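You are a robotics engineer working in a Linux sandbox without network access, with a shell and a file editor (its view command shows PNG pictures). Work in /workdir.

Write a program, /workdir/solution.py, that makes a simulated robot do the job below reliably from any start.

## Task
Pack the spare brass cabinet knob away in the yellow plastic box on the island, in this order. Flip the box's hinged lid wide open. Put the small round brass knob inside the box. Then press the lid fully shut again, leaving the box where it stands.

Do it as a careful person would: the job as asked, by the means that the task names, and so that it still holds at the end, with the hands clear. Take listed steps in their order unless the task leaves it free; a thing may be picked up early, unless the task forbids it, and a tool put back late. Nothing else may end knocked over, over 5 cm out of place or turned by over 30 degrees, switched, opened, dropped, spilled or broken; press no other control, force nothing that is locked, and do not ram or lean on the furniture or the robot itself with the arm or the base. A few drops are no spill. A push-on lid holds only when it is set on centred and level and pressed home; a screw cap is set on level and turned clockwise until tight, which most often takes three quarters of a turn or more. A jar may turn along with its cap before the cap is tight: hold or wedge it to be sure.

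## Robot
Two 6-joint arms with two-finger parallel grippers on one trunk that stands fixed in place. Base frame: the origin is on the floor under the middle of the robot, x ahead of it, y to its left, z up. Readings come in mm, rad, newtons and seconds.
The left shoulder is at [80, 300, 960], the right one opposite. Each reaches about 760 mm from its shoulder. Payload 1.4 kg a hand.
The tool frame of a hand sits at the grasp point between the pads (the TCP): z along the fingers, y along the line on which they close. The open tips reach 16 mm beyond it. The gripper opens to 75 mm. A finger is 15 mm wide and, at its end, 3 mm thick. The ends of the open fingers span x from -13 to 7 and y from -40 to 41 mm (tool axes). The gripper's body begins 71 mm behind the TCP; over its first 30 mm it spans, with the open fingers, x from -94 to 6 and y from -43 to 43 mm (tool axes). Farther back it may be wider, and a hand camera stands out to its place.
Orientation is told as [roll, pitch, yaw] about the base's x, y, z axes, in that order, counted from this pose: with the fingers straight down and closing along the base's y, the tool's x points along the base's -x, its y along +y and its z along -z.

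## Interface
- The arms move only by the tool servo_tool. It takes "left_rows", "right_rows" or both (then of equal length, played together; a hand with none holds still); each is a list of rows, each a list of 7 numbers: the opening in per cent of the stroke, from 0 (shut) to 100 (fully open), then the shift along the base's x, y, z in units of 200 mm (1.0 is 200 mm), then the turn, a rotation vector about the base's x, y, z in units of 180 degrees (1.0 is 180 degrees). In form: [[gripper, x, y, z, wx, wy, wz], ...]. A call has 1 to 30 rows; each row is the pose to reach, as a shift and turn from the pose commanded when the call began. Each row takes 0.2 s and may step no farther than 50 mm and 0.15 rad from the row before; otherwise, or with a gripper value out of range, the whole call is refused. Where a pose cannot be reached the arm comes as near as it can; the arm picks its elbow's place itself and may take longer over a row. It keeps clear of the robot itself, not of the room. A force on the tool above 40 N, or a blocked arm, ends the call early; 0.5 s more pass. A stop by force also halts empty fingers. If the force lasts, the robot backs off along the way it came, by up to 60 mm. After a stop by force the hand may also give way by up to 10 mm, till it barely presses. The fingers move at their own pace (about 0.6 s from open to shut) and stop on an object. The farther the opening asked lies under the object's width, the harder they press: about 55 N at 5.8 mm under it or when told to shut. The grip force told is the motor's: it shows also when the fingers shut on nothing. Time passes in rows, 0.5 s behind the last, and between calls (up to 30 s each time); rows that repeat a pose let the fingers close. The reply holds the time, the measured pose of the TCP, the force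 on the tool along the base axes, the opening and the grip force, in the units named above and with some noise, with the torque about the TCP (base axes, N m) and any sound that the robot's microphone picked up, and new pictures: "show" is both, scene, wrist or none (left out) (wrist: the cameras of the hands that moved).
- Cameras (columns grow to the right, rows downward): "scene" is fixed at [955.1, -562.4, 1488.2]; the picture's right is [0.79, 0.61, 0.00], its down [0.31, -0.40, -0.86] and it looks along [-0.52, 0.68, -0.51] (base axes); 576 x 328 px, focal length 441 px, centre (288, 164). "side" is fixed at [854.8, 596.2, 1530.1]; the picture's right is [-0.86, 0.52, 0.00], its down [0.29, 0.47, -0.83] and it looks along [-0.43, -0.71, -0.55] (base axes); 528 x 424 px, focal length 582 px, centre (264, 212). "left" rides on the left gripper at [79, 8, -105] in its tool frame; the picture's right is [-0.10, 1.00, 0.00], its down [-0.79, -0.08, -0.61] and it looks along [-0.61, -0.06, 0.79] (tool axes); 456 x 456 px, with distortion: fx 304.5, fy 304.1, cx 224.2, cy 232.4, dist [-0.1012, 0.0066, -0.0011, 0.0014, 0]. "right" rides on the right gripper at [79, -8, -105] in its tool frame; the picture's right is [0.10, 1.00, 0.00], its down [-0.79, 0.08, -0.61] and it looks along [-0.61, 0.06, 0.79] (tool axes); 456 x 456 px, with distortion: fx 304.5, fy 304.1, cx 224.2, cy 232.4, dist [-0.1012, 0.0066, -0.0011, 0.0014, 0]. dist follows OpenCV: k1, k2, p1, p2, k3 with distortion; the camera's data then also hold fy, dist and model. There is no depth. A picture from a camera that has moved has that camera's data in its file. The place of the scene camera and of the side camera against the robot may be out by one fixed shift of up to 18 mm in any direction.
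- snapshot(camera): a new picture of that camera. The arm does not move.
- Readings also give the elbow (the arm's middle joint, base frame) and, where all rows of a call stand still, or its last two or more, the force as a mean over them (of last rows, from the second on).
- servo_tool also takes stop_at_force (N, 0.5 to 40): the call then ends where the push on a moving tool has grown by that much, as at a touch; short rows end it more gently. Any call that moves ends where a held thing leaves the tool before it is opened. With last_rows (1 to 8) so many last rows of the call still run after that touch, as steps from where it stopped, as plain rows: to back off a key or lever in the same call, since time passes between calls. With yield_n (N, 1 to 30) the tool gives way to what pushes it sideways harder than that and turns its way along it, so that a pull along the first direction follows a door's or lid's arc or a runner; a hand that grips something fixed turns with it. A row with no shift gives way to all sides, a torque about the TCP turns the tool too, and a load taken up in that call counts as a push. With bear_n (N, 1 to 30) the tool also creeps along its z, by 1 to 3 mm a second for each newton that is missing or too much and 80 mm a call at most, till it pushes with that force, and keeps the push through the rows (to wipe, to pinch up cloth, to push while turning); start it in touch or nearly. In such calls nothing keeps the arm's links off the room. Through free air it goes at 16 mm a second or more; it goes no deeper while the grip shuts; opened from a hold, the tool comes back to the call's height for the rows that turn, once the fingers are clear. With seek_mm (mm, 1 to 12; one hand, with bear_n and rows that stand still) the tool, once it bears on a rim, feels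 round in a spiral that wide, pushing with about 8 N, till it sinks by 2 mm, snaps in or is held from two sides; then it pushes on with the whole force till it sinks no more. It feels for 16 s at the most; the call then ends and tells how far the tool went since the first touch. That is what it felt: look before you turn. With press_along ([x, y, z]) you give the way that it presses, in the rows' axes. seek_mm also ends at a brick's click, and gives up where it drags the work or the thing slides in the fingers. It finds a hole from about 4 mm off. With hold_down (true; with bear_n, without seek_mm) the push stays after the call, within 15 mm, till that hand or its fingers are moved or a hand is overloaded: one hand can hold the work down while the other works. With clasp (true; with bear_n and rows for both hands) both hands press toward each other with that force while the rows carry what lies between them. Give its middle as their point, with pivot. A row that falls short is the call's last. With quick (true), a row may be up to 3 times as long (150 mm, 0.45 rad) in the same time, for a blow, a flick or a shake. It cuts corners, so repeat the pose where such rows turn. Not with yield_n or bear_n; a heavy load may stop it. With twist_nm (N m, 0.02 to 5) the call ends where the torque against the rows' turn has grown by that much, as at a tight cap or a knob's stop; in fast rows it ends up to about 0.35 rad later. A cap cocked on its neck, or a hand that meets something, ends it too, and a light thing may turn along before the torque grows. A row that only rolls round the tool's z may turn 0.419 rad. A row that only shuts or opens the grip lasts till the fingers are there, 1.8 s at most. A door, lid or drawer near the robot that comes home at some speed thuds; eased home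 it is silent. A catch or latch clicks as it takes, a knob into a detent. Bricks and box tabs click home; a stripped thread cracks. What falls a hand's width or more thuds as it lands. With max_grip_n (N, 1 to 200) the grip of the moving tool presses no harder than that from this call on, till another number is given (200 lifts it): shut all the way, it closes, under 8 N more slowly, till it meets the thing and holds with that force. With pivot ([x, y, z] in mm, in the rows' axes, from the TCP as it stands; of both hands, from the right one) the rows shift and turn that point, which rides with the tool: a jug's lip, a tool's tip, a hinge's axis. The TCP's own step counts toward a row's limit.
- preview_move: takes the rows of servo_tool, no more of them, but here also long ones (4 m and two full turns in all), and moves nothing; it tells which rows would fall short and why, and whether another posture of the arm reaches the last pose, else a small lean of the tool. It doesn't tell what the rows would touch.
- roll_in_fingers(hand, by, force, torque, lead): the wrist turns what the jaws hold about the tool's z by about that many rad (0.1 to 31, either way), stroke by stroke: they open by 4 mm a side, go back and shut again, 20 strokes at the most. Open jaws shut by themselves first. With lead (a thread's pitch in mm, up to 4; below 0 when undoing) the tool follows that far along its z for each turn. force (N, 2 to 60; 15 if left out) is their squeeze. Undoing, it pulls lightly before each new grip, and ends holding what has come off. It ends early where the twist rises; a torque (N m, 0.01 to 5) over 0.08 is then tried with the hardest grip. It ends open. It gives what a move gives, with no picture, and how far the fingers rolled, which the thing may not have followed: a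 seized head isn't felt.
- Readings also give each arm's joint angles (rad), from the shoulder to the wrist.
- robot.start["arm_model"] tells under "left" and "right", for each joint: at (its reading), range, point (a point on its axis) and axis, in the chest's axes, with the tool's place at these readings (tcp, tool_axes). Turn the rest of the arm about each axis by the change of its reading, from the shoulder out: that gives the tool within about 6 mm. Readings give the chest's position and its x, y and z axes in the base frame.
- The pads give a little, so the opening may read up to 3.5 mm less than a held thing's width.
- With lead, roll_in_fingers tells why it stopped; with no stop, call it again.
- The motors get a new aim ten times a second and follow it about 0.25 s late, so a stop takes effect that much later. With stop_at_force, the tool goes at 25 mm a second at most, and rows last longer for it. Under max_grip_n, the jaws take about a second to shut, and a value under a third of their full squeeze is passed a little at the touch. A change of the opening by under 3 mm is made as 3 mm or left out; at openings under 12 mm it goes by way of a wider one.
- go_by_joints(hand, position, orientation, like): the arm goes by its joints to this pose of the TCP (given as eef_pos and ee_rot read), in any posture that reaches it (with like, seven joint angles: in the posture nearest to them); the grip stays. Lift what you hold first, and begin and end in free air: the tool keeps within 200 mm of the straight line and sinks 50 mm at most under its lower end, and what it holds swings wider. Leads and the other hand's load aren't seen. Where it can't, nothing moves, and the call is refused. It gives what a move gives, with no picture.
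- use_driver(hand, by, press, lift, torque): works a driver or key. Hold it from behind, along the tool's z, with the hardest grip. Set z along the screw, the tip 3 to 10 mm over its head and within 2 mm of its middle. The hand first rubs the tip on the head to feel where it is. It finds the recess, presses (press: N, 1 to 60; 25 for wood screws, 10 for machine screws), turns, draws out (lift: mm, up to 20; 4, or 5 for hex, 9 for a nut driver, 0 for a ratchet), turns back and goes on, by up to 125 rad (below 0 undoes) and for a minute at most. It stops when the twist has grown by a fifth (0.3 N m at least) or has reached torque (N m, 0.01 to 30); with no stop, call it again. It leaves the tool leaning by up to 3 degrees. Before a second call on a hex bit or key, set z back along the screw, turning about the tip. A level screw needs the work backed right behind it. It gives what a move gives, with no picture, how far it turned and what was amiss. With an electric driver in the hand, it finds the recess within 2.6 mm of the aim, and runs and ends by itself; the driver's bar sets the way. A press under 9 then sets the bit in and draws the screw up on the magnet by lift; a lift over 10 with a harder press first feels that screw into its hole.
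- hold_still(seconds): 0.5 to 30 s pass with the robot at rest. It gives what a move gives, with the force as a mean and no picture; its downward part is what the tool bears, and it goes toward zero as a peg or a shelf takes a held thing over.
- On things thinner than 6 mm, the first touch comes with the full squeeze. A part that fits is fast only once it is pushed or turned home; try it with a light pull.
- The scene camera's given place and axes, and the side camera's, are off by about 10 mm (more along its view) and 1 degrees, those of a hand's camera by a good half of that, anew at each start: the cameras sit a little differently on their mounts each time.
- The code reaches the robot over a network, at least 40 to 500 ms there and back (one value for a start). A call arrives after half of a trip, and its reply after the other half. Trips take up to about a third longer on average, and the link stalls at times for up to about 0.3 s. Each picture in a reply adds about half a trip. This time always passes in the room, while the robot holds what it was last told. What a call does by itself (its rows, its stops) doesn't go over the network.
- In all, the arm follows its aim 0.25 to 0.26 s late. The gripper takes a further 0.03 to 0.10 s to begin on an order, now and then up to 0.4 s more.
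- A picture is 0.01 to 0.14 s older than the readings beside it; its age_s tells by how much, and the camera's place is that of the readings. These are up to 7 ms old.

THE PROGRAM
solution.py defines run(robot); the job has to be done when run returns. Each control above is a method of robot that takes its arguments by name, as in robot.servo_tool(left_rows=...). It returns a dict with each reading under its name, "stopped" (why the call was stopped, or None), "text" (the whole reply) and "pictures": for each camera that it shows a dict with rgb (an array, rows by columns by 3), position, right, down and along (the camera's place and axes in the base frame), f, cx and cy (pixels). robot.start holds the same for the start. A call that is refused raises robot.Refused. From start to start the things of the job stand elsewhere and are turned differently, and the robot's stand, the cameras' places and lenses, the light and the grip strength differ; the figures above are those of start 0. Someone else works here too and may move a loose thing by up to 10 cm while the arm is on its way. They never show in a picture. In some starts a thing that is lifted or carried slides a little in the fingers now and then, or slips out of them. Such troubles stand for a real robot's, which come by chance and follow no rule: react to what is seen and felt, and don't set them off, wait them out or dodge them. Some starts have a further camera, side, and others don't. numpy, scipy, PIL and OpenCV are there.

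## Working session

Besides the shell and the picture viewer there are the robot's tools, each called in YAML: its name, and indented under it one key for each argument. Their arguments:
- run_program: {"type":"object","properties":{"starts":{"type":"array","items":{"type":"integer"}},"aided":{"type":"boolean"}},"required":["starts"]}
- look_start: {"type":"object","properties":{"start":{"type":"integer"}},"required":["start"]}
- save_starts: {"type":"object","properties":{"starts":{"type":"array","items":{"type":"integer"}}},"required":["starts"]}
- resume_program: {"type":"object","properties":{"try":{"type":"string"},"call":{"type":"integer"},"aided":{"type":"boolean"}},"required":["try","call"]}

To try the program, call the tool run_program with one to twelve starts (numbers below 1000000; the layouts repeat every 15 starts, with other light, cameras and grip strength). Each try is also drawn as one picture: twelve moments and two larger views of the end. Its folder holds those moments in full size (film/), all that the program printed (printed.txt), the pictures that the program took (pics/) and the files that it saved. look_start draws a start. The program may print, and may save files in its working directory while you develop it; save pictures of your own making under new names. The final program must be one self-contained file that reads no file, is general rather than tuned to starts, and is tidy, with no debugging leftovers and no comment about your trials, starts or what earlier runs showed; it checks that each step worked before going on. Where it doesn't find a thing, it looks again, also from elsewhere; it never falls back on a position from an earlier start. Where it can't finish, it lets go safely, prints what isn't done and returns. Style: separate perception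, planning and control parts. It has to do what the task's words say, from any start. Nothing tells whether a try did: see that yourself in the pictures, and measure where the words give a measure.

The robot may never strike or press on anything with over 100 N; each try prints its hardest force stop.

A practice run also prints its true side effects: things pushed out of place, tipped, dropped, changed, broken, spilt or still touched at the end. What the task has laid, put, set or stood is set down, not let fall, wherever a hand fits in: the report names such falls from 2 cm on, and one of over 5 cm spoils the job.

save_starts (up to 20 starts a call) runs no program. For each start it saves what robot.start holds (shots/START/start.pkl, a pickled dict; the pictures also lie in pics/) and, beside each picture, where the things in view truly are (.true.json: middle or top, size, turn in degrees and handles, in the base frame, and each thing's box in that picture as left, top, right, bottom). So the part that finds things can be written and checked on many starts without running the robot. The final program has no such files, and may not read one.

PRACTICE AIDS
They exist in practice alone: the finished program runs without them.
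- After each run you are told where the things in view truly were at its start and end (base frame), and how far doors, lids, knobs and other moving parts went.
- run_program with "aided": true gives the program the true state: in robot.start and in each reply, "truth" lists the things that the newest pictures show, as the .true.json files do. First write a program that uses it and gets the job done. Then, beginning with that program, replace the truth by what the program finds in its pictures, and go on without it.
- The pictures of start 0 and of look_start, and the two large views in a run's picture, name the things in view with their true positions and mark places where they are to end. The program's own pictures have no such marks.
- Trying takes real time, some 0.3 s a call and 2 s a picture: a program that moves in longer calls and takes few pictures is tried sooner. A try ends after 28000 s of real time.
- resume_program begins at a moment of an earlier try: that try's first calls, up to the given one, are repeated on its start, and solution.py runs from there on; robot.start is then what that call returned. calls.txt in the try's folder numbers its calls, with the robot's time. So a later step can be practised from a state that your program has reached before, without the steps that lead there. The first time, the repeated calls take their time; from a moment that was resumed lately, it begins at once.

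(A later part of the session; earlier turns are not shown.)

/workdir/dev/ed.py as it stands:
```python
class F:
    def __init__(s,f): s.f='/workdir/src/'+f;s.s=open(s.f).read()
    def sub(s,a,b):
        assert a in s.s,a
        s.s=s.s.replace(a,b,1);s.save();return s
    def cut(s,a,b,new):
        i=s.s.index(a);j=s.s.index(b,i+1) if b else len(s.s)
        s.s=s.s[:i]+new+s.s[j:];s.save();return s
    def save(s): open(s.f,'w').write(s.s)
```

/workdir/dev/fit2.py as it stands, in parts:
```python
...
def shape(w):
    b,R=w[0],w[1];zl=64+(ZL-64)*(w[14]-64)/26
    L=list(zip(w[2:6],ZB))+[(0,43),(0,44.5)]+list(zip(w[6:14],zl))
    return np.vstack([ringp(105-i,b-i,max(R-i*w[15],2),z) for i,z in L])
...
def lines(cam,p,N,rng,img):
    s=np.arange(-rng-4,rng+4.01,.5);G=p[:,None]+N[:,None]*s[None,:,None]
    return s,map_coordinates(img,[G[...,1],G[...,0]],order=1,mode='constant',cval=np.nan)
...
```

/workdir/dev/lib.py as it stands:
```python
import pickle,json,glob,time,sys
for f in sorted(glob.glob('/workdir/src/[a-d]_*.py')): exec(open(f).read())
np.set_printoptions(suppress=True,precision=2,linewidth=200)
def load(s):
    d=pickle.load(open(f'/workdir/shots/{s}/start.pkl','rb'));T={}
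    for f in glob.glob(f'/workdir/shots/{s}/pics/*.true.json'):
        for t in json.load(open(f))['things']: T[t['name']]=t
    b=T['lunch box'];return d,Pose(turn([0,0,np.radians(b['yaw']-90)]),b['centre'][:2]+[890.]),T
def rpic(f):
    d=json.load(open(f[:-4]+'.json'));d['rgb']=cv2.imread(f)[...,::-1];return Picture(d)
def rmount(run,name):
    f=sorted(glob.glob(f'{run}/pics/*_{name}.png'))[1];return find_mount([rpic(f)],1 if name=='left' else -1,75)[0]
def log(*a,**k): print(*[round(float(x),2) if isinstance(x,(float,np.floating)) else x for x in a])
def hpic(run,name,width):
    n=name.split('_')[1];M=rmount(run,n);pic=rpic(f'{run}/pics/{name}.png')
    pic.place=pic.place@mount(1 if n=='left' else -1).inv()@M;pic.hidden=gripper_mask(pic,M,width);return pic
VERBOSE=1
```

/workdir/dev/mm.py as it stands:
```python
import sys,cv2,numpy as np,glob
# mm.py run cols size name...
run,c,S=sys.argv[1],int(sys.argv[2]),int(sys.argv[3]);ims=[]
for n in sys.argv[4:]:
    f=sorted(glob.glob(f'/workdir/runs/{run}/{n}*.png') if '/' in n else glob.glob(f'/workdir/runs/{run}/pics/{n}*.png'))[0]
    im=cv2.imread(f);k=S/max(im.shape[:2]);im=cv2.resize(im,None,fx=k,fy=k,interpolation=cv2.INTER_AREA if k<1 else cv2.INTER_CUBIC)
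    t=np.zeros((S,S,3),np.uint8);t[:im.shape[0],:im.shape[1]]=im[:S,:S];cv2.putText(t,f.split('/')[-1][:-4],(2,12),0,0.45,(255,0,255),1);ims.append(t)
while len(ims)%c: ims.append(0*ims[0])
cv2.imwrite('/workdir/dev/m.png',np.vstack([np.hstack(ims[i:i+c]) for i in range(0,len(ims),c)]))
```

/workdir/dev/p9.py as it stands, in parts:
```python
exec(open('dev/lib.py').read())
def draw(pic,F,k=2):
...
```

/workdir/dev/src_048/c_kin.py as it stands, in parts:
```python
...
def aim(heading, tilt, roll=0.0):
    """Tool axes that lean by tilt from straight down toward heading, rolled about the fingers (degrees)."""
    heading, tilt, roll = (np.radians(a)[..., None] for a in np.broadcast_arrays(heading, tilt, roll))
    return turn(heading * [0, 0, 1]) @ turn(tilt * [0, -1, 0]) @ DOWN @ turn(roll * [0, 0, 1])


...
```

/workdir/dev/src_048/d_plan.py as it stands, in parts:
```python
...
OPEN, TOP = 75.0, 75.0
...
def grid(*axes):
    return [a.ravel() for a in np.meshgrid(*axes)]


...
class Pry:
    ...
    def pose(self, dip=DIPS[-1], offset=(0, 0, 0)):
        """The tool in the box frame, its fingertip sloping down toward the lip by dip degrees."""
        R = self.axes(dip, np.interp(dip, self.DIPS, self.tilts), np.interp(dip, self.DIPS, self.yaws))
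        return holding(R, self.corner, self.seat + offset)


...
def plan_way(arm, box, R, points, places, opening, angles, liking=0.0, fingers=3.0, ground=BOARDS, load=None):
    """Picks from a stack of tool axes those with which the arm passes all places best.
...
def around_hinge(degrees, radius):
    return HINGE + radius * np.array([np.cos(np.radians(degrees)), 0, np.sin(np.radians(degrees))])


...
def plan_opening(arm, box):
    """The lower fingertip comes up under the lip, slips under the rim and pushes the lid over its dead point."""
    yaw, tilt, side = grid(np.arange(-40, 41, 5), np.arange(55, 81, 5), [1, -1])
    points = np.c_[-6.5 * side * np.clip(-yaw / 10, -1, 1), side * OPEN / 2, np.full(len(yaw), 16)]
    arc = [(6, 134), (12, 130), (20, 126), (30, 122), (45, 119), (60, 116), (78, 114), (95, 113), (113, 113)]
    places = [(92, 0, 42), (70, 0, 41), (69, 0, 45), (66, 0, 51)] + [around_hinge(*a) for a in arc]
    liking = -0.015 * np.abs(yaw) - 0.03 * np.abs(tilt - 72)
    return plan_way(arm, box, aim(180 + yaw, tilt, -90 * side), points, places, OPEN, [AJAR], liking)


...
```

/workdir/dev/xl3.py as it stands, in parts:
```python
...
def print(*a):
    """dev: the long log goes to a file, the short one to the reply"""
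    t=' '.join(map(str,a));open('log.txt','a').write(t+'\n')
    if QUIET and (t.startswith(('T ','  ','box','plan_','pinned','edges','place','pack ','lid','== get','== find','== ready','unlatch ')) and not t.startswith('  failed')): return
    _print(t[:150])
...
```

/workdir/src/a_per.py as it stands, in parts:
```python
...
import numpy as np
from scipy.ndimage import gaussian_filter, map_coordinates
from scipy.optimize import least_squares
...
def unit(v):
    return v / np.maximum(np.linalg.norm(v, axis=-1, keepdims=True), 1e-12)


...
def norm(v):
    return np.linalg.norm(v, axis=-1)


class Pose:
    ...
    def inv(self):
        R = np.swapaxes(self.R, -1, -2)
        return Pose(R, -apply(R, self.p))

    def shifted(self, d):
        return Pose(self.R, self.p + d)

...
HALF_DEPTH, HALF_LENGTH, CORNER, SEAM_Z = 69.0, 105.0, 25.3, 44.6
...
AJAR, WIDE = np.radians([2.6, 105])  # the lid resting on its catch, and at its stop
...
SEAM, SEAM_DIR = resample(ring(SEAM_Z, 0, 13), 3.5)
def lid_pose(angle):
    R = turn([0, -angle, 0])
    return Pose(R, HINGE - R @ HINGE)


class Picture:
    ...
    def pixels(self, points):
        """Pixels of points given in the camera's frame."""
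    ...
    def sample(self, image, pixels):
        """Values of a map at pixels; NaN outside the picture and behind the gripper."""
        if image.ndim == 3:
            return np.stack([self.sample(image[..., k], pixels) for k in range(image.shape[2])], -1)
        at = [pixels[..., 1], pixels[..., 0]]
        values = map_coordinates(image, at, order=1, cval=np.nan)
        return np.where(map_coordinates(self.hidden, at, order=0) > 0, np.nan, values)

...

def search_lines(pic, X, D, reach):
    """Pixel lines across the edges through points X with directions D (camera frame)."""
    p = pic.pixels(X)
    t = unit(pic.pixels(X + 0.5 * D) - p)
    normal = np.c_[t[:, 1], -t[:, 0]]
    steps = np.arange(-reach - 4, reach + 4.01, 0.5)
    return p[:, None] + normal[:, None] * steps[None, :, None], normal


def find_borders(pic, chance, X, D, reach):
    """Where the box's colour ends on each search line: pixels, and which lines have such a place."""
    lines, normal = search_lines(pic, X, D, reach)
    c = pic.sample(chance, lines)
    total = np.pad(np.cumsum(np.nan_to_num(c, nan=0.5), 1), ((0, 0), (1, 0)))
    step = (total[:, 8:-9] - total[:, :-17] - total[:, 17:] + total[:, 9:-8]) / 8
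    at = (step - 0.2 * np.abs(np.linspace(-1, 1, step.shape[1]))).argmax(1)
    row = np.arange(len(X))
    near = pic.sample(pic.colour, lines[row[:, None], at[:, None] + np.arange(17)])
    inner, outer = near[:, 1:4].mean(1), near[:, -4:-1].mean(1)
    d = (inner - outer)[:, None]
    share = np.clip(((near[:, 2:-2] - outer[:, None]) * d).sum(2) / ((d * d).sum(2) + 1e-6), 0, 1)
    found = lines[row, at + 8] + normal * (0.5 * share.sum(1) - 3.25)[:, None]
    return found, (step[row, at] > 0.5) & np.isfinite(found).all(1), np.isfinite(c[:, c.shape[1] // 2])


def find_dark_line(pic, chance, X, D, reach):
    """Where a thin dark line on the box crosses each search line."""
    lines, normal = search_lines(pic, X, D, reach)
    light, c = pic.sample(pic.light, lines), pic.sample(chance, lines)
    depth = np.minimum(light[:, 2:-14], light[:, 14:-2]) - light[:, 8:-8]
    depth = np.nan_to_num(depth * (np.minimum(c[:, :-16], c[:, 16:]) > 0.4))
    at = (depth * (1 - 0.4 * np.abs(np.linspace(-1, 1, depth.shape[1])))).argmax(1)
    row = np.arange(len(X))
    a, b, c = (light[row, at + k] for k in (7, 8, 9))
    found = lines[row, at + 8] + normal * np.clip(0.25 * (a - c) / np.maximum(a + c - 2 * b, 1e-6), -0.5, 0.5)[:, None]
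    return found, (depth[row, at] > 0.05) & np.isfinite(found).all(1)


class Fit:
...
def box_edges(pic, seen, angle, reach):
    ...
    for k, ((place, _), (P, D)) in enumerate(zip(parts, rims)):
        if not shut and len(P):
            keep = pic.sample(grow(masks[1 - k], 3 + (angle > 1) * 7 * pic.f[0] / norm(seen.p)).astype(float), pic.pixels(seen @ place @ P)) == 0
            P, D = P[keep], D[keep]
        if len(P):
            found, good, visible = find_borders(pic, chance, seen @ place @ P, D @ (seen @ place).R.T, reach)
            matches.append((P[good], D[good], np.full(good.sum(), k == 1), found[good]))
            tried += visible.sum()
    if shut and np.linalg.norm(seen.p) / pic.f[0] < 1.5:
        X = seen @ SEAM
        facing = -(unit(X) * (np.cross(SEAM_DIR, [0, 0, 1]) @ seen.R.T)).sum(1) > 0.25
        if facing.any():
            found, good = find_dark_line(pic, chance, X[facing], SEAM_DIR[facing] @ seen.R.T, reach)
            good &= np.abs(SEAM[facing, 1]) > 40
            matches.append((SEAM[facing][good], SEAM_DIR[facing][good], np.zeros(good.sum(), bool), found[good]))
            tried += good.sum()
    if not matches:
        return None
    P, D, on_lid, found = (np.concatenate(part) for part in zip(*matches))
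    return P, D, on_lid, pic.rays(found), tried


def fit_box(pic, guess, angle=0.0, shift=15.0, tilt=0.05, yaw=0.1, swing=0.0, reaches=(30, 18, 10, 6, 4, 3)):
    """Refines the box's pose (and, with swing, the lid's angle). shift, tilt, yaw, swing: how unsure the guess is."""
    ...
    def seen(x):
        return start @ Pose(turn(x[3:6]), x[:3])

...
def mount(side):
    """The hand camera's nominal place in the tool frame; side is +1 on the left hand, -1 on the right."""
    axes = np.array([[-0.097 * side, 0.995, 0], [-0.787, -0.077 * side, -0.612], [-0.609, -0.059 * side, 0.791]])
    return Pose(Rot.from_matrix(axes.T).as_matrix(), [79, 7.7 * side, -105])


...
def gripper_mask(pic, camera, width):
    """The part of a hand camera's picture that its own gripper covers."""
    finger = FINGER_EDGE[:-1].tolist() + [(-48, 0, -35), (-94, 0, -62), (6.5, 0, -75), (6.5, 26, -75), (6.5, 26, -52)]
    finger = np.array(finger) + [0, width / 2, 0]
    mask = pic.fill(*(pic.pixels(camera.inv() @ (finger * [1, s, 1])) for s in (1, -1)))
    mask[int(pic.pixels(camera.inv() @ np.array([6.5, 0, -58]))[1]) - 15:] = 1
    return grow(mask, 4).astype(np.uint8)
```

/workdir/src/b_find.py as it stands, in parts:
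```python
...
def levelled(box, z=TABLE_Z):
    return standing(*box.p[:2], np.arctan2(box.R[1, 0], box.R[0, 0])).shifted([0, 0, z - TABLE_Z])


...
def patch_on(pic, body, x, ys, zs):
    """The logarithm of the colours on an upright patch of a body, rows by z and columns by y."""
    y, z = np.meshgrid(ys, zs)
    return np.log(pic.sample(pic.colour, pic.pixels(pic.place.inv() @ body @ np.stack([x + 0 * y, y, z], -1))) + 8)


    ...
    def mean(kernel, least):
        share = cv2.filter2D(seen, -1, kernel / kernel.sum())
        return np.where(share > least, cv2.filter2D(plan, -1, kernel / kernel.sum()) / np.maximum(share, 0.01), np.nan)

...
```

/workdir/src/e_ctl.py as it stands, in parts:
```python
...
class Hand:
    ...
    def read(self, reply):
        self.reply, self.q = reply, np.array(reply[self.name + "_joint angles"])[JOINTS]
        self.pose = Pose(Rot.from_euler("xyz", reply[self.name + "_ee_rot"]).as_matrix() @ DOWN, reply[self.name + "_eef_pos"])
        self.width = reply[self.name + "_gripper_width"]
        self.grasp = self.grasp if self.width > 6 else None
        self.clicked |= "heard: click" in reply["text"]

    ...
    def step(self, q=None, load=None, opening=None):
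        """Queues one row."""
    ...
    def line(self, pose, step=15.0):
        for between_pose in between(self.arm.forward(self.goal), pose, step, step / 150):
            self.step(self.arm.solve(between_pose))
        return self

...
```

run_program:
  starts: [20,24,25,16]
  aided: true

```text
start 20: the program ran to its end; ended at 576 s after 232 calls; force stops 0; side effects: none; picture: runs/052_start20/film.png
truly, at the start (base frame, mm): lunch box lid middle [535.0, 6.0, 957.0], turned to -0.0 degrees (shut 0.0, open 105.0); brass cabinet knob middle [534.0, -195.0, 903.0], turned -131.0 degrees; lunch box middle [536.0, 8.0, 911.0], turned -32.0 degrees
truly, at the end (base frame, mm): lunch box lid middle [558.0, 46.0, 960.0], turned to 2.6 degrees (shut 0.0, open 105.0); brass cabinet knob middle [534.0, -195.0, 903.0], turned -131.0 degrees; lunch box middle [559.0, 47.0, 912.0], turned -33.0 degrees
truly, parts that move: lunch box lid turns from 0 (shut) to 105 (open) degrees: -0 at the start, -0 to 27.8 on the way, 2.6 at the end
pried 17 3.0  |box -7,-4,0 0d lid 2.5
hand right 0 5 tilt 75 z [-1.   0. 
old 68 the box is not where it was
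flat 68 the box is not where it was
old 60 the box is not where it was
old 76 the box is not where it was
old 68 the box is not where it was
flat 76 the box is not where it was
old 60 the box is not where it was
flat 68 the box is not where it was
old 68 the box is not where it was
flat 68 the box is not where it was

start 24: the program ran to its end; ended at 438 s after 195 calls; force stops 0; side effects: lunch box was pushed out of place; picture: runs/052_start24/film.png
truly, at the start (base frame, mm): lunch box lid middle [529.0, 27.0, 957.0], turned to -0.0 degrees (shut 0.0, open 105.0); brass cabinet knob middle [437.0, -201.0, 903.0], turned 1.0 degrees; lunch box middle [531.0, 29.0, 911.0], turned -53.0 degrees
truly, at the end (base frame, mm): lunch box lid middle [622.0, 114.0, 960.0], turned to 2.5 degrees (shut 0.0, open 105.0); brass cabinet knob middle [437.0, -201.0, 903.0], turned 1.0 degrees; lunch box middle [623.0, 115.0, 912.0], turned -58.0 degrees; patched filler panel middle [800.0, 31.0, 899.0], turned 89.0 degrees; shelf edge with loose banding middle [760.0, 350.0, 899.0], turned 90.0 degrees; cabinet bar pull middle [930.0, 50.0, 896.0], turned 90.0 degrees; undrilled drawer front middle [790.0, -320.0, 899.0], turned 88.0 degrees
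truly, parts that move: lunch box lid turns from 0 (shut) to 105 (open) degrees: -0 at the start, -0 to 30.3 on the way, 2.5 at the end
pried 17 2.37  |box -4,-4,0 2d lid 2.3
hand right 0 5 tilt 75 z [-1.   0. 
flat 68 the box is not where it was
old 76 the box is not where it was

start 25: the program ran to its end; ended at 472 s after 198 calls; force stops 0; side effects: lunch box was pushed out of place; picture: runs/052_start25/film.png
truly, at the start (base frame, mm): lunch box lid middle [518.0, 81.0, 957.0], turned to -0.0 degrees (shut 0.0, open 105.0); brass cabinet knob middle [486.0, -77.0, 903.0], turned -112.0 degrees; lunch box middle [520.0, 82.0, 911.0], turned -65.0 degrees; shelf edge with loose banding middle [710.0, 350.0, 899.0], turned 90.0 degrees; undrilled drawer front middle [740.0, -320.0, 899.0], turned 88.0 degrees
truly, at the end (base frame, mm): lunch box lid middle [576.0, 118.0, 960.0], turned to 2.6 degrees (shut 0.0, open 105.0); brass cabinet knob middle [486.0, -77.0, 903.0], turned -112.0 degrees; lunch box middle [578.0, 119.0, 912.0], turned -75.0 degrees; patched filler panel middle [743.0, 30.0, 899.0], turned 92.0 degrees; shelf edge with loose banding middle [710.0, 350.0, 899.0], turned 90.0 degrees; cabinet bar pull middle [880.0, 50.0, 896.0], turned 90.0 degrees; undrilled drawer front middle [740.0, -320.0, 899.0], turned 88.0 degrees
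truly, parts that move: lunch box lid turns from 0 (shut) to 105 (open) degrees: -0 at the start, -0 to 29.3 on the way, 2.6 at the end
pried 17 2.51  |box -1,-4,0 3d lid 2.5
hand left 0 5 tilt 75 z [-1.   0.

start 16: the program ran to its end; ended at 465 s after 198 calls; force stops 0; side effects: lunch box was pushed out of place; picture: runs/052_start16/film.png
truly, at the start (base frame, mm): lunch box lid middle [487.0, 127.0, 957.0], turned to -0.0 degrees (shut 0.0, open 105.0); brass cabinet knob middle [563.0, -275.0, 903.0], turned 121.0 degrees; lunch box middle [489.0, 128.0, 911.0], turned -68.0 degrees; shelf edge with loose banding middle [710.0, 350.0, 899.0], turned 90.0 degrees; undrilled drawer front middle [740.0, -320.0, 899.0], turned 88.0 degrees
truly, at the end (base frame, mm): lunch box lid middle [562.0, 158.0, 960.0], turned to 2.6 degrees (shut 0.0, open 105.0); brass cabinet knob middle [563.0, -275.0, 903.0], turned 121.0 degrees; lunch box middle [563.0, 158.0, 912.0], turned -67.0 degrees; patched filler panel middle [740.0, 30.0, 899.0], turned 92.0 degrees; shelf edge with loose banding middle [710.0, 350.0, 899.0], turned 90.0 degrees; cabinet bar pull middle [880.0, 50.0, 896.0], turned 90.0 degrees; undrilled drawer front middle [740.0, -320.0, 899.0], turned 88.0 degrees
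truly, parts that move: lunch box lid turns from 0 (shut) to 105 (open) degrees: -0 at the start, -0 to 28.2 on the way, 2.6 at the end
pried 17 2.6  |box -10,-6,0 0d lid 2.5
hand left 0 1 tilt 70 z [-0.9  0.
```

```bash
cd /workdir; for s in 16 20 24 25; do echo $s; grep -h "^T " runs/052_start$s/log.txt | sort -k2,2 -k3,3n -k4,5 | cut -c3- | tr '\n' ';'; echo; done; grep -h SHORT runs/052*/log.txt | head -5; python3 dev/mm.py 052_start20 4 380 $(ls runs/052_start20/pics | grep "right.png" | tail -n 4 | cut -c1-3); grep -c "NO FIT" runs/052*/log.txt
```

```text
16
flat 60 0 -3 10 11 11 L9 26;flat 60 0 0 10 12 12 L10 27;flat 60 3 2 9 9 9 L11 28;flat 68 0 -3 7 7 7 L10 26;flat 68 0 0 3 3 3 L11 28;flat 68 3 2 2 2 2 L12 28;flat 76 0 -3 1 2 0 L9 25;flat 76 0 0 1 1 -15 L11 27;flat 76 3 2 1 1 1 L11 27;old 60 0 -3 5 8 8 L9 26;old 60 0 0 5 7 7 L11 28;old 60 3 2 6 7 7 L11 28;old 68 0 -3 2 3 3 L9 26;old 68 0 0 1 2 2 L11 27;old 68 3 2 5 17 17 L10 25;old 76 0 -3 2 2 2 L10 25;old 76 0 0 1 1 0 L11 27;old 76 3 2 6 16 17 L11 26;
20
flat 60 0 -3 7 9 9 L9 27;flat 60 0 0 6 6 6 L11 28;flat 60 3 2 5 6 6 L9 26;flat 76 0 -3 9 10 9 L7 23;flat 76 0 0 3 4 3 L9 25;old 60 0 -3 5 8 7 L8 26;old 76 0 -3 2 3 -10 L7 24;old 76 3 2 5 20 20 L9 23;
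24
flat 60 0 -3 6 9 9 L8 26;flat 60 0 0 8 9 9 L8 26;flat 60 3 2 10 13 13 L10 26;flat 68 0 0 1 1 1 L12 29;flat 68 3 2 3 3 3 L9 27;flat 76 0 -3 14 15 14 L6 21;flat 76 0 0 9 9 9 L6 24;flat 76 3 2 8 17 17 L6 27;old 60 0 -3 1 5 5 L8 26;old 60 0 0 7 10 10 L7 25;old 60 3 2 1 1 1 L13 30;old 68 0 -3 1 1 1 L9 26;old 68 0 0 9 21 21 L11 25;old 68 3 2 1 1 1 L11 29;old 76 0 0 1 1 1 L9 25;old 76 3 2 3 17 17 L10 26;
25
flat 60 0 -3 7 8 8 L9 27;flat 60 0 0 5 5 5 L11 29;flat 60 3 2 0 0 0 L12 29;flat 68 0 -3 0 1 0 L10 27;flat 68 0 0 1 1 1 L11 28;flat 68 3 2 1 1 1 L12 28;flat 76 0 -3 7 7 7 L9 26;flat 76 0 0 6 6 6 L11 27;flat 76 3 2 1 1 1 L11 27;old 60 0 -3 2 3 3 L10 26;old 60 0 0 3 4 4 L11 28;old 60 3 2 2 3 3 L11 29;old 68 0 -3 1 1 1 L10 27;old 68 0 0 -0 1 1 L10 27;old 68 3 2 1 12 14 L10 27;old 76 0 -3 2 2 1 L10 26;old 76 0 0 1 1 1 L11 27;old 76 3 2 4 11 12 L10 26;
runs/052_start16/log.txt:0
runs/052_start20/log.txt:0
runs/052_start24/log.txt:0
runs/052_start25/log.txt:0
```

View /workdir/dev/m.png

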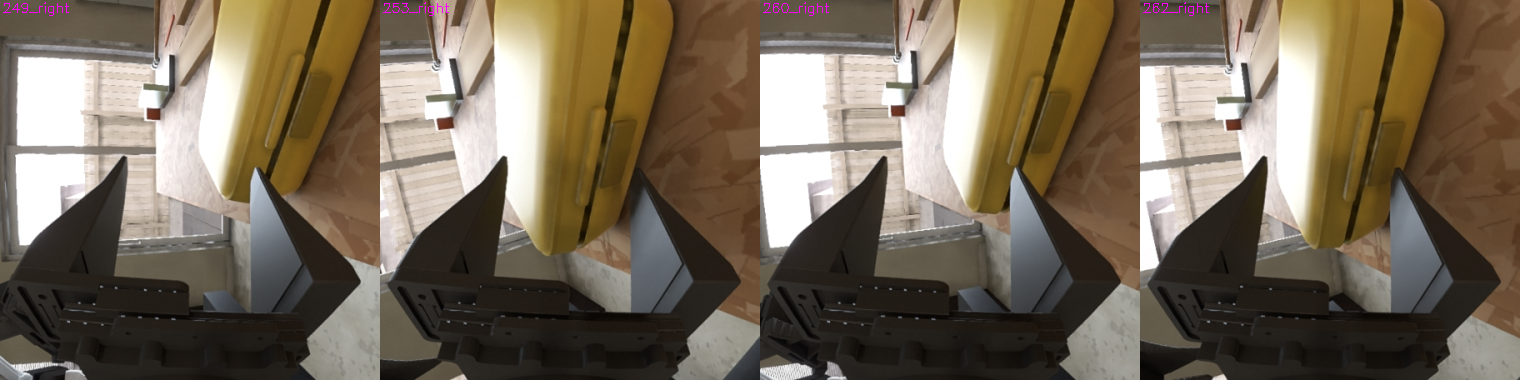

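```bash
cd /workdir; cat > dev/p10.py <<'E'
exec(open('dev/lib.py').read())
import sys
def centre(pic,box):
    zs=np.arange(35,60,0.5)
    light=np.exp(patch_on(pic,box,HALF_DEPTH,np.r_[-78:-44,45:79],zs)[...,:2].mean(-1));light=light[:,np.isfinite(light).all(0)]
    if light.shape[1]<10: return np.nan
    closed=cv2.morphologyEx(light,cv2.MORPH_CLOSE,np.ones((21,1),np.uint8));w=np.maximum(0.9-light/closed,0)
    return np.median((w*zs[:,None]).sum(0)/(w.sum(0)+1e-9))
rng=np.random.default_rng(0)
for run,lay,n in (('052_start20',5,'right'),('052_start24',9,'right'),('052_start25',10,'left')):
    run='runs/'+run;d,B,T=load(lay);M=rmount(run,n);out=[]
    for f in sorted(glob.glob(f'{run}/pics/*_{n}.png'))[7:31]:
        pic=rpic(f);pic.place=pic.place@mount(1 if n=='left' else -1).inv()@M;pic.hidden=gripper_mask(pic,M,75)
        if pic.place.p[2]>1060: continue
        F=fit_box(pic,B)
        if not F: out.append('none');continue
        G=fit_box(pic,F.pose.shifted(rng.normal(0,3,3)),AJAR,tilt=0.02,yaw=0.04)
        out.append('%.2f/%.2f,%d:%.1f'%(F.support,G.support,G.count,centre(pic,G.pose)) if G else 'none')
        if G and G.support>0.45: B=levelled(G.pose)
    print(run,' '.join(out))
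E
python3 dev/p10.py; python3 - <<'E'
import sys;sys.path.insert(0,'dev')
from ed import F
F('a_per.py').sub('''    return found, (step[row, at] > 0.5) & np.isfinite(found).all(1), np.isfinite(c[:, c.shape[1] // 2])
''','''    visible = np.isfinite(c[:, c.shape[1] // 2])
    glare = (pic.sample(pic.colour[..., 2], lines[:, c.shape[1] // 2 - 8]) > 170) & (reach < 8)
    return found, (step[row, at] > 0.5) & np.isfinite(found).all(1) & ~glare, visible & ~glare
''').sub('''"""Where the box's colour ends on each search line: pixels, and which lines have such a place."""''','''"""Where the box's colour ends on each search line, which lines have such a place, and which could show one."""''')
E
python3 dev/p10.py
```

```text
runs/052_start20 0.48/0.50,79:46.5 0.44/0.46,80:47.9 0.49/0.50,76:48.6 0.43/0.45,76:46.5 0.47/0.46,70:46.9 0.43/0.43,75:47.0 0.52/0.48,73:47.0 0.45/0.50,79:47.2 0.44/0.46,72:47.1 0.54/0.49,74:47.3 0.42/0.45,75:46.6 0.52/0.48,74:48.9 0.41/0.46,78:47.7 0.45/0.47,73:46.9 0.43/0.44,75:45.3 0.46/0.45,72:47.5 0.44/0.46,77:46.8 none 0.48/0.46,71:44.6 0.50/0.45,70:44.1 0.39/0.43,78:48.2 0.52/0.48,72:47.3 0.40/0.44,75:48.0 0.52/0.48,74:49.0
runs/052_start24 0.55/0.56,102:48.8 0.63/0.59,91:45.0 0.56/0.54,97:47.2 0.64/0.61,97:49.9 0.54/0.53,92:47.5 0.60/0.58,91:49.1 0.56/0.58,105:47.5 0.60/0.56,90:46.1 0.59/0.57,99:47.5 0.56/0.59,97:46.2 0.56/0.55,97:47.8 0.65/0.61,99:50.3 0.58/0.57,105:47.5 0.59/0.59,94:44.7 0.60/0.64,116:47.3 0.63/0.61,97:50.2 0.55/0.54,94:47.2 0.60/0.60,96:45.1 0.57/0.60,112:47.3 0.61/0.60,96:44.5 0.54/0.50,89:47.7 0.68/0.63,102:49.5 0.55/0.57,100:47.2 0.59/0.63,101:46.4
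runs/052_start25 0.86/0.94,183:47.9 0.93/0.94,160:47.9 0.75/0.93,167:47.6 0.89/0.96,161:48.0 0.89/0.96,183:47.6 0.92/0.93,156:47.3 0.82/0.89,179:47.9 0.90/0.96,159:47.9 0.85/0.98,178:47.6 0.91/0.95,162:47.6 0.79/0.94,173:47.6 0.88/0.96,163:48.2 0.79/0.94,173:47.4 0.89/0.96,162:47.7 0.80/0.92,167:47.4 0.91/0.99,164:47.7 0.81/0.94,171:47.6 0.91/0.98,166:47.9 0.73/0.94,171:47.9 0.94/0.99,167:47.5 0.78/0.95,173:47.4 0.90/0.99,167:47.7 0.86/0.94,179:47.8 0.92/0.98,167:47.8
runs/052_start20 0.86/0.95,78:46.5 0.77/0.82,79:48.0 0.90/0.88,73:47.0 0.71/0.86,77:46.6 0.82/0.85,70:46.3 0.71/0.82,75:47.0 0.91/0.88,73:47.4 0.64/0.77,79:47.2 0.82/0.94,73:47.0 0.93/0.89,74:47.3 0.76/0.83,74:46.8 0.93/0.87,74:48.9 0.61/0.78,79:47.9 0.85/0.95,73:46.9 0.67/0.86,80:45.5 0.84/0.89,73:47.5 0.77/0.88,77:46.9 none 0.73/0.78,69:44.6 0.89/0.86,70:44.1 0.66/0.81,78:48.2 0.93/0.86,74:48.9 0.72/0.85,74:47.9 0.92/0.85,69:48.8
runs/052_start24 0.80/0.88,102:48.8 0.86/0.88,91:45.0 0.79/0.83,96:47.2 0.89/0.88,97:50.0 0.77/0.78,88:47.6 0.83/0.88,91:49.1 0.79/0.89,105:47.6 0.83/0.84,89:46.1 0.82/0.90,99:47.5 0.82/0.85,94:50.4 0.79/0.87,97:47.8 0.91/0.92,99:50.3 0.80/0.88,105:47.5 0.82/0.90,93:44.7 0.78/0.90,117:47.4 0.86/0.87,97:50.2 0.76/0.85,94:47.2 0.83/0.89,96:45.0 0.76/0.89,113:47.3 0.87/0.89,95:44.4 0.73/0.77,90:47.7 0.92/0.89,102:49.5 0.73/0.82,100:47.1 0.77/0.92,101:46.4
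runs/052_start25 0.86/0.94,183:47.9 0.93/0.94,160:47.9 0.75/0.93,167:47.6 0.89/0.96,161:48.0 0.89/0.96,183:47.6 0.92/0.93,156:47.3 0.82/0.89,179:47.9 0.90/0.96,159:47.9 0.85/0.98,178:47.6 0.91/0.95,162:47.6 0.79/0.94,173:47.6 0.88/0.96,163:48.2 0.79/0.94,173:47.4 0.89/0.96,162:47.7 0.80/0.92,167:47.4 0.91/0.99,164:47.7 0.81/0.94,171:47.6 0.91/0.98,166:47.9 0.73/0.94,171:47.9 0.94/0.99,167:47.5 0.78/0.95,173:47.4 0.90/0.99,167:47.7 0.86/0.94,179:47.8 0.92/0.98,167:47.8
```

```bash
cd /workdir; python3 - <<'E'
import sys;sys.path.insert(0,'dev')
from ed import F
f=F('a_per.py')
f.sub('from scipy.ndimage import gaussian_filter, map_coordinates','from scipy.ndimage import convolve1d, gaussian_filter, map_coordinates')
f.cut('def search_lines(','def find_borders(','''def search_lines(pic, X, D, reach, zoom=1.0):
    """Pixel lines across the edges through points X with directions D (camera frame); zoom spreads their samples."""
    p = pic.pixels(X)
    t = unit(pic.pixels(X + 0.5 * D) - p)
    normal = np.c_[t[:, 1], -t[:, 0]] * np.reshape(zoom, (-1, 1))
    steps = np.arange(-reach - 4, reach + 4.01, 0.5)
    return p[:, None] + normal[:, None] * steps[None, :, None], normal


''')
f.sub('''def find_dark_line(pic, chance, X, D, reach):
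    """Where a thin dark line on the box crosses each search line."""
    lines, normal = search_lines(pic, X, D, reach)
    light, c = pic.sample(pic.light, lines), pic.sample(chance, lines)
''','''def find_dark_line(pic, chance, X, D, reach, width):
    """Where a dark line on the box, thin (0) or this wide, crosses each search line."""
    zoom = np.maximum(width * pic.f[0] / np.maximum(X[:, 2], 60) / 3, 1)
    lines, normal = search_lines(pic, X, D, int(reach / zoom.mean()) + 1 if width else reach, zoom)
    light, c = pic.sample(pic.light, lines), pic.sample(chance, lines)
    light = convolve1d(light, np.ones(7) / 7) if width else light
''')
f.cut('    if shut and np.linalg.norm(seen.p)','    if not matches:','''    if angle < 0.1 and norm(seen.p) / pic.f[0] < 1.5:
        seam = lid_pose(angle / 2) @ SEAM
        facing = -(unit(seen @ seam) * (np.cross(SEAM_DIR, [0, 0, 1]) @ seen.R.T)).sum(1) > 0.25
        facing &= (np.abs(seam[:, 1]) > 40) & (shut | (seam[:, 0] > 40))
        if facing.any():
            P, D = seam[facing], SEAM_DIR[facing]
            found, good = find_dark_line(pic, chance, seen @ P, D @ seen.R.T, reach, 140 * angle)
            matches.append((P[good], D[good], np.zeros(good.sum(), bool), found[good]))
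            tried += good.sum()
''')
f=F('d_plan.py')
f.cut('    yaw, tilt, side = grid(np.arange(-40, 41, 5)','    return plan_way(arm, box, aim(180 + yaw','''    yaw, tilt, side = grid(np.arange(-40, 41, 5), np.arange(56, 77, 2), [1, -1])
    points = np.c_[-6.5 * side * np.clip(-yaw / 10, -1, 1), side * OPEN / 2, np.full(len(yaw), 16)]
    arc = [(12, 125), (20, 123), (30, 122), (45, 119), (60, 116), (78, 114), (95, 113), (113, 113)]
    places = [(92, 0, 43), (72, 0, 42), (67, 0, 46), (60, 0, 50), (55, 0, 56)] + [around_hinge(*a) for a in arc]
    liking = -0.015 * np.abs(yaw) - 0.01 * (tilt - 66) ** 2
''')
E
python3 dev/p10.py; cat dev/s14.py | head -30
```

```text
runs/052_start20 0.86/0.89,85:46.9 0.75/0.83,102:47.8 0.90/0.91,88:47.7 0.75/0.89,102:47.7 0.81/0.87,82:47.7 0.72/0.85,100:47.7 0.91/0.90,85:47.7 0.64/0.74,94:47.3 0.82/0.93,84:47.6 0.93/0.91,85:47.7 0.75/0.90,102:47.7 0.92/0.88,84:47.7 0.61/0.76,96:47.9 0.85/0.97,86:47.7 0.69/0.75,91:46.6 0.83/0.90,84:47.5 0.78/0.90,105:47.6 0.18/0.12,12:0.0 0.72/0.82,93:47.5 0.91/0.89,79:47.3 0.67/0.83,101:47.7 0.91/0.89,84:47.8 0.72/0.87,97:47.8 0.92/0.91,84:47.7
runs/052_start24 0.80/0.82,113:47.6 0.86/0.88,99:46.9 0.80/0.84,117:47.4 0.90/0.91,106:47.9 0.76/0.85,115:47.7 0.78/0.88,99:47.6 0.79/0.87,124:47.2 0.83/0.87,100:47.3 0.85/0.90,122:47.5 0.86/0.79,95:50.1 0.79/0.88,121:47.5 0.91/0.84,98:50.3 0.80/0.81,117:47.3 0.83/0.90,104:47.4 0.78/0.85,132:46.8 0.87/0.89,104:47.7 0.78/0.89,122:47.6 0.84/0.86,106:47.5 0.76/0.85,129:47.3 0.86/0.90,105:47.0 0.73/0.91,127:47.7 0.92/0.90,111:47.9 0.75/0.86,127:47.8 0.77/0.89,106:47.4
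runs/052_start25 0.86/0.88,191:47.7 0.93/0.93,170:47.9 0.74/0.92,191:47.7 0.89/0.93,169:47.9 0.88/0.91,194:47.4 0.91/0.92,167:47.8 0.82/0.83,187:47.8 0.90/0.94,168:47.7 0.85/0.95,196:47.8 0.91/0.93,170:47.7 0.80/0.92,196:47.7 0.89/0.94,172:48.0 0.79/0.95,197:47.5 0.89/0.95,172:47.9 0.81/0.93,194:47.6 0.90/0.97,173:47.7 0.81/0.95,195:47.7 0.91/0.93,171:47.7 0.90/0.95,193:47.7 0.93/0.96,174:47.6 0.78/0.94,194:47.7 0.90/0.96,174:47.7 0.85/0.85,182:47.3 0.93/0.97,177:47.5
exec(open('/workdir/dev/lib.py').read())
np.set_printoptions(precision=1)
which=sys.argv[1]
for s in map(int,sys.argv[2:]) if sys.argv[2:] else range(15):
    d,box,T=load(s);arms={n:Arm(d,n) for n in ('left','right')};t=time.time()
    knob=box.inv()@np.array(T['brass cabinet knob']['centre'][:2]+[890.])
    if which=='knob':
        r,n,w,w2=plan_packing(arms,box,knob);print(s,'%.2f'%r,n,w and w.note[:56],'|',w2 and w2.note[:56],'%.1f'%(time.time()-t))
        if r<0.7:
            r,n,w,w2=plan_relay(arms,box,knob,0);print('   relay %.2f'%r,n,w and w.note[:56],'|',w2 and w2.note[:56],w2 and box@w2.places[-1],'%.1f'%(time.time()-t))
    else:
        f=dict(open=plan_opening,close=plan_closing,press=plan_pressing)[which]
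        W=[(f(a,box),n) for n,a in arms.items()];w,n=max(W,key=lambda x:x[0].rating if x[0] else -99)
        print(s,n,w and w.note,[x[0] and round(float(x[0].rating),1) for x in W],'%.1f'%(time.time()-t))
```

```bash
cd /workdir; python3 dev/s14.py open | awk '{print $1,$2,$4,"room",$6,"spare",$8,"tilt",$14}' | tr '\n' ';'; echo; grep -vE "^box|peaks|closer" runs/049_start26/log.txt | sed -n 5,62p | cut -c1-100 | sed 's/  |box.*lid/ L/' | tr '\n' ';'; echo; grep -A22 "== open_lid" runs/049_start20/log.txt | cut -c1-130;  grep -h "  press" runs/049*/log.txt | cut -c1-40 | tr '\n' ';'
```

```text
0 left 1.97 room 0.20 spare 30 tilt 68;1 left 2.20 room 0.45 spare 64 tilt 66;2 left 2.01 room 0.37 spare 38 tilt 68;3 left 1.90 room 0.35 spare 45 tilt 66;4 left 2.01 room 0.39 spare 39 tilt 68;5 right 2.19 room 0.20 spare 34 tilt 66;6 left 2.08 room 0.48 spare 39 tilt 68;7 left 1.67 room 0.26 spare 17 tilt 70;8 right 1.90 room 0.39 spare 43 tilt 66;9 right 1.96 room 0.45 spare 31 tilt 70;10 left 2.07 room 0.43 spare 34 tilt 68;11 left 1.56 room 0.53 spare 38 tilt 68;12 right 1.86 room 0.37 spare 40 tilt 68;13 left 2.00 room 0.47 spare 33 tilt 70;14 left 2.05 room 0.26 spare 52 tilt 66;
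unlatch left 1 52.0 15.0 room 0.78 spare 153 lead 44 gap 39 w 54.0 skew 0;pinned [ 2.5 -0.9 -4.6] L -0.0;  miss [ 0.4  0.4 -4.1] L -0.0;  miss [-0.8  1.8  4.9] L -0.0;  miss [ 0.3  0.7 -4.3] L 0.0;  miss [-1.1  1.8  7.3] L -0.0;  miss [0.1 1.1 1.6] L -0.0;pried 17 0.61 L -0.0;  miss [ -1.7  18.2 -22.3] L -0.0;  miss [ -1.3  25.  -20.1] L -0.0;  miss [ -1.1  26.9 -19. ] L -0.0;  miss [ -0.9  29.5 -18.1] L -0.0;  miss [ -0.8  31.5 -17.8] L -0.0;  miss [ -0.8  32.4 -17.6] L -0.0;  miss [ -1.   33.6 -17.6] L -0.0;  miss [ -1.3  34.9 -16.8] L -0.0;pried 21 0.47 L -0.0;  miss [ -0.4   9.2 -15. ] L -0.0;  miss [ -1.2  24.1 -20. ] L -0.0;  miss [ -1.   26.8 -18.8] L -0.0;  miss [ -0.8  29.2 -18.1] L -0.0;  miss [ -1.   30.9 -18. ] L -0.0;  miss [ -0.9  31.3 -17.9] L -0.0;  miss [ -0.8  32.5 -17.3] L -0.0;  miss [ -1.1  34.4 -16.9] L -0.0;pried 25 0.32 L -0.0;open_lid: the catch holds;  failed L -0.0;unlatch left 1 52.0 18.0 room 0.77 spare 154 lead 43 gap 40 w 54.0 skew 0;pinned [ 1.7  0.2 -4.1] L -0.0;  miss [-0.7  1.5  5.6] L -0.0;  miss [ 1.7 -1.6 10.9] L -0.0;  miss [ 2.  -0.   9.9] L -0.0;  miss [ 1.1 -0.8 -4.4] L -0.0;  miss [-0.4  1.5  4.2] L -0.0;  miss [ 0.6 -0.7 -4. ] L -0.0;  miss [ 0.7  1.3 -7.6] L -0.0;  miss [ 2.5 -1.5  9.7] L -0.0;pried 17 0.38 L -0.0;  miss [ -1.1  15.8 -20.1] L -0.0;  miss [ -1.2  22.1 -19.3] L -0.0;  miss [ -0.8  25.8 -17. ] L -0.0;  miss [ -0.8  26.1 -17. ] L -0.0;  miss [ -0.9  26.7 -17. ] L -0.0;  miss [ -0.8  26.9 -16.7] L -0.0;  miss [ -0.8  28.  -16.3] L -0.0;  miss [ -0.8  27.9 -16.3] L -0.0;pried 21 0.41 L -0.0;  miss [ 0.5  4.  -4. ] L -0.0;  miss [ -1.1  18.3 -19. ] L -0.0;  miss [ -0.8  24.1 -16.9] L -0.0;  miss [ -0.7  24.4 -16.3] L -0.0;  miss [ -0.7  24.9 -16.3] L -0.0;  miss [ -0.8  25.6 -16. ] L -0.0;  miss [ -0.7  25.1 -15.9] L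 -0.0;  miss [ -0.7  24.5 -15.7] L -0.0;pried 25 0.36 L -0.0;open_lid: the catch holds;
== open_lid 273.0
pack right r 3.14 room 0.33 spare 35 clear 50 low 81 tilt 20 z [-0.
pack_knob: the knob is not where it was
  failed  |box 42,-29,0 -22d knob 621,-179,903 t0 lid 105.0
box [ 8.2 15.6] 0.51 0.91 103 -0.25 1.83
box [ -0.8 -14.8] 0.19 0.91 81 0.0 1.83
  peaks [(0.46, array([ 612., -170.,  893.])), (0.14, array([330., 496., 893.]))]
relay -inf -inf None
pack_knob: no arm reaches the knob while the lid is open
  failed  |box 42,-29,0 -22d lid 105.0
box [ 7.8 15.1] 0.41 0.9 102 -0.25 1.83
box [ -1.7 -15.3] 0.46 0.88 78 0.0 1.83
  peaks [(0.46, array([ 612., -170.,  893.])), (0.12, array([330., 498., 893.]))]
  peaks [(0.41, array([ 612., -150.,  893.]))]
pack right r 2.58 room 0.52 spare 38 clear 11 low 42 tilt 41 z [-0.
  at knob 5.82 [-6.4 -1.  20.3]  |box 42,-29,0 -22d lid 105.0
  at knob 7.24 [-7.  -2.6  1.2]  |box 42,-29,0 -22d lid 105.0
  at knob 0.38 [-1.1 -1.   0.1]  |box 42,-29,0 -22d lid 105.0
  grip 16.2  |box 42,-29,0 -22d knob 621,-180,904 t3 lid 105.0
place r 2.03 room 0.46 spare 32 clear 21 low 33 tilt 44 z [-0.
  down 16.2  |box 42,-29,0 -22d knob 565,-29,908 t2 lid 105.0
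  peaks [(0.23, array([570., -38., 893.])), (0.06, array([524.,  60., 893.]))]
pack_knob: stopped in row 10 (left hand): the force on the tool passed its limit at 40 N (the readings are from after the stop); t
  press 12 [ 2.6 -2.   2.3]  |box 1,-1,0;  press 17 [ 1.  -0.2 -0.1]  |box 1,-1,0;  press 12 [-7.8 -5.6 -3.6]  |box 42,-29;  press 12 [10.1 -2.7  2.6]  |box 1,-1,1;  press 12 [-5.4  3.5 -4.1]  |box -2,-3,;  press 17 [-0.9  0.8 -3.3]  |box -2,-3,;  press 22 [-3.5  3.1 -4.1]  |box -2,-3,;  press 12 [ 0.9  0.2 -0.8]  |box -1,3,0;
```

```bash
cd /workdir; python3 - <<'E'
import glob,json
r='runs/049_start20'
snaps=[l.split() for l in open(r+'/calls.txt') if 'snapshot' in l]
pics=[f.split('/')[-1][:-4] for f in sorted(glob.glob(r+'/pics/*.png'))][4:]
for s,p in list(zip(snaps,pics)):
    if 350<float(s[1])<416:
        d=json.load(open(f'{r}/pics/{p}.json'));print(s[0],s[1],p,[round(v) for v in d['position']],[round(v,2) for v in d['along']])
E
awk '$2>368 && $2<400' runs/049_start20/calls.txt | tr '\n' ';'; ls runs/049_start20/film | tr '\n' ' '
```

```text
163 352.0 194_right [450, -84, 991] [0.9, 0.39, -0.21]
168 361.4 200_right [457, -89, 995] [0.89, 0.42, -0.2]
170 365.2 202_right [477, -170, 1029] [0.7, 0.69, -0.2]
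176 380.5 209_scene [163, -419, 1746] [0.36, 0.52, -0.77]
178 384.4 211_right [184, -243, 1164] [0.73, 0.5, -0.47]
180 389.7 213_scene [163, -419, 1746] [0.36, 0.52, -0.77]
181 390.8 214_side [564, 500, 1745] [-0.14, -0.62, -0.78]
183 395.7 216_right [397, -91, 1031] [0.94, 0.23, -0.24]
186 407.0 219_left [477, 66, 1058] [0.5, -0.78, -0.37]
171 369.8 s servo_tool;172 372.6 s servo_tool;173 374.9 s servo_tool;174 379.2 s servo_tool;175 380.2 s go_by_joints;176 380.5 s snapshot;177 384.1 s servo_tool;178 384.4 s snapshot;179 389.4 s servo_tool;180 389.7 s snapshot;181 390.8 s snapshot;182 395.4 s servo_tool;183 395.7 s snapshot;00_0s.png 01_20s.png 02_59s.png 03_84s.png 04_109s.png 05_146s.png 06_197s.png 07_236s.png 08_298s.png 09_322s.png 10_414s.png 11_471s.png 
```

```bash
cd /workdir; python3 dev/mm.py 049_start20 4 380 194 200 202 216; cat > solution.py <<'E'
def run(robot):
    r=robot.start
    print(' | '.join(l for l in r['text'].split('\n') if l.startswith(('stop','left_eef','left_ee','left_j','left_wrist_f','left ','right_eef','right_ee','right_j','right '))))
    robot.snapshot(camera='scene');robot.snapshot(camera='side')
E
```

```text
(no output)
```

View /workdir/dev/m.png

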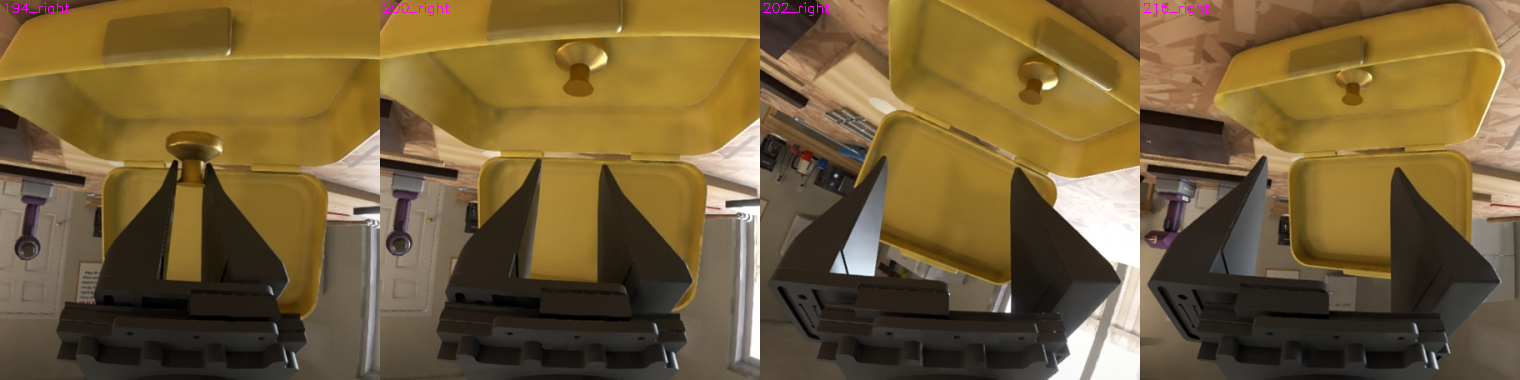

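resume_program:
  try: "049_start20"
  call: 172

```text
start 20: the program ran to its end; ended at 374 s after 2 calls; force stops 1, the hardest at 40 N; side effects: lunch box was pushed out of place; picture: runs/053_start20/film.png
truly, at the start (base frame, mm): lunch box lid middle [535.0, 6.0, 957.0], turned to -0.0 degrees (shut 0.0, open 105.0); brass cabinet knob middle [534.0, -195.0, 903.0], turned -131.0 degrees; lunch box middle [536.0, 8.0, 911.0], turned -32.0 degrees
truly, at the end (base frame, mm): lunch box lid middle [667.0, 43.0, 1000.0], turned to 105.0 degrees (shut 0.0, open 105.0); brass cabinet knob middle [565.0, -28.0, 907.0], turned -138.0 degrees; lunch box middle [577.0, -23.0, 912.0], turned -54.0 degrees; shelf edge with loose banding middle [760.0, 350.0, 899.0], turned 90.0 degrees; backsplash corner sample middle [800.0, 710.0, 940.0], turned 90.0 degrees
truly, parts that move: lunch box lid turns from 0 (shut) to 105 (open) degrees: -0 at the start, -0 to 105 on the way, 105 at the end
left_eef_pos: [440.6, 467.3, 937.0] | left_ee_rot: [-0.799, 0.424, 1.049] | left_wrist_force: [-3.3, -2.2, 0.0] | left_joint angles: [-0.756, 0.763, 0.0, 1.257, 1.229, 0.693, 0.424] | right_eef_pos: [332.3, -357.1, 1028.9] | right_ee_rot: [-0.009, -0.256, -0.211] | right_joint angles: [-0.201, -0.03, 0.0, 1.646, 1.269, 1.581, 0.009] | left joints allow a turn about the tool's z of: [2.618, -1.571] | stops so far: 1, the hardest at 40 N | stopped in row 10 (left hand): the force on the tool passed its limit at 40 N (the readings are from after the stop); the commanded pose is now the measured one
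```

```bash
cd /workdir; ls runs/053_start20/pics | grep png | tr '\n' ' '; python3 - <<'E'
import cv2,glob,numpy as np
fs=[f for f in sorted(glob.glob('runs/053_start20/pics/*.png')) if 'scene' in f or 'side' in f][-2:]
ims=[cv2.imread(f) for f in fs];h=480
cv2.imwrite('dev/m.png',np.hstack([cv2.resize(i,(i.shape[1]*h//i.shape[0],h)) for i in ims]))
E
```

```text
210_scene.png 211_side.png 
```

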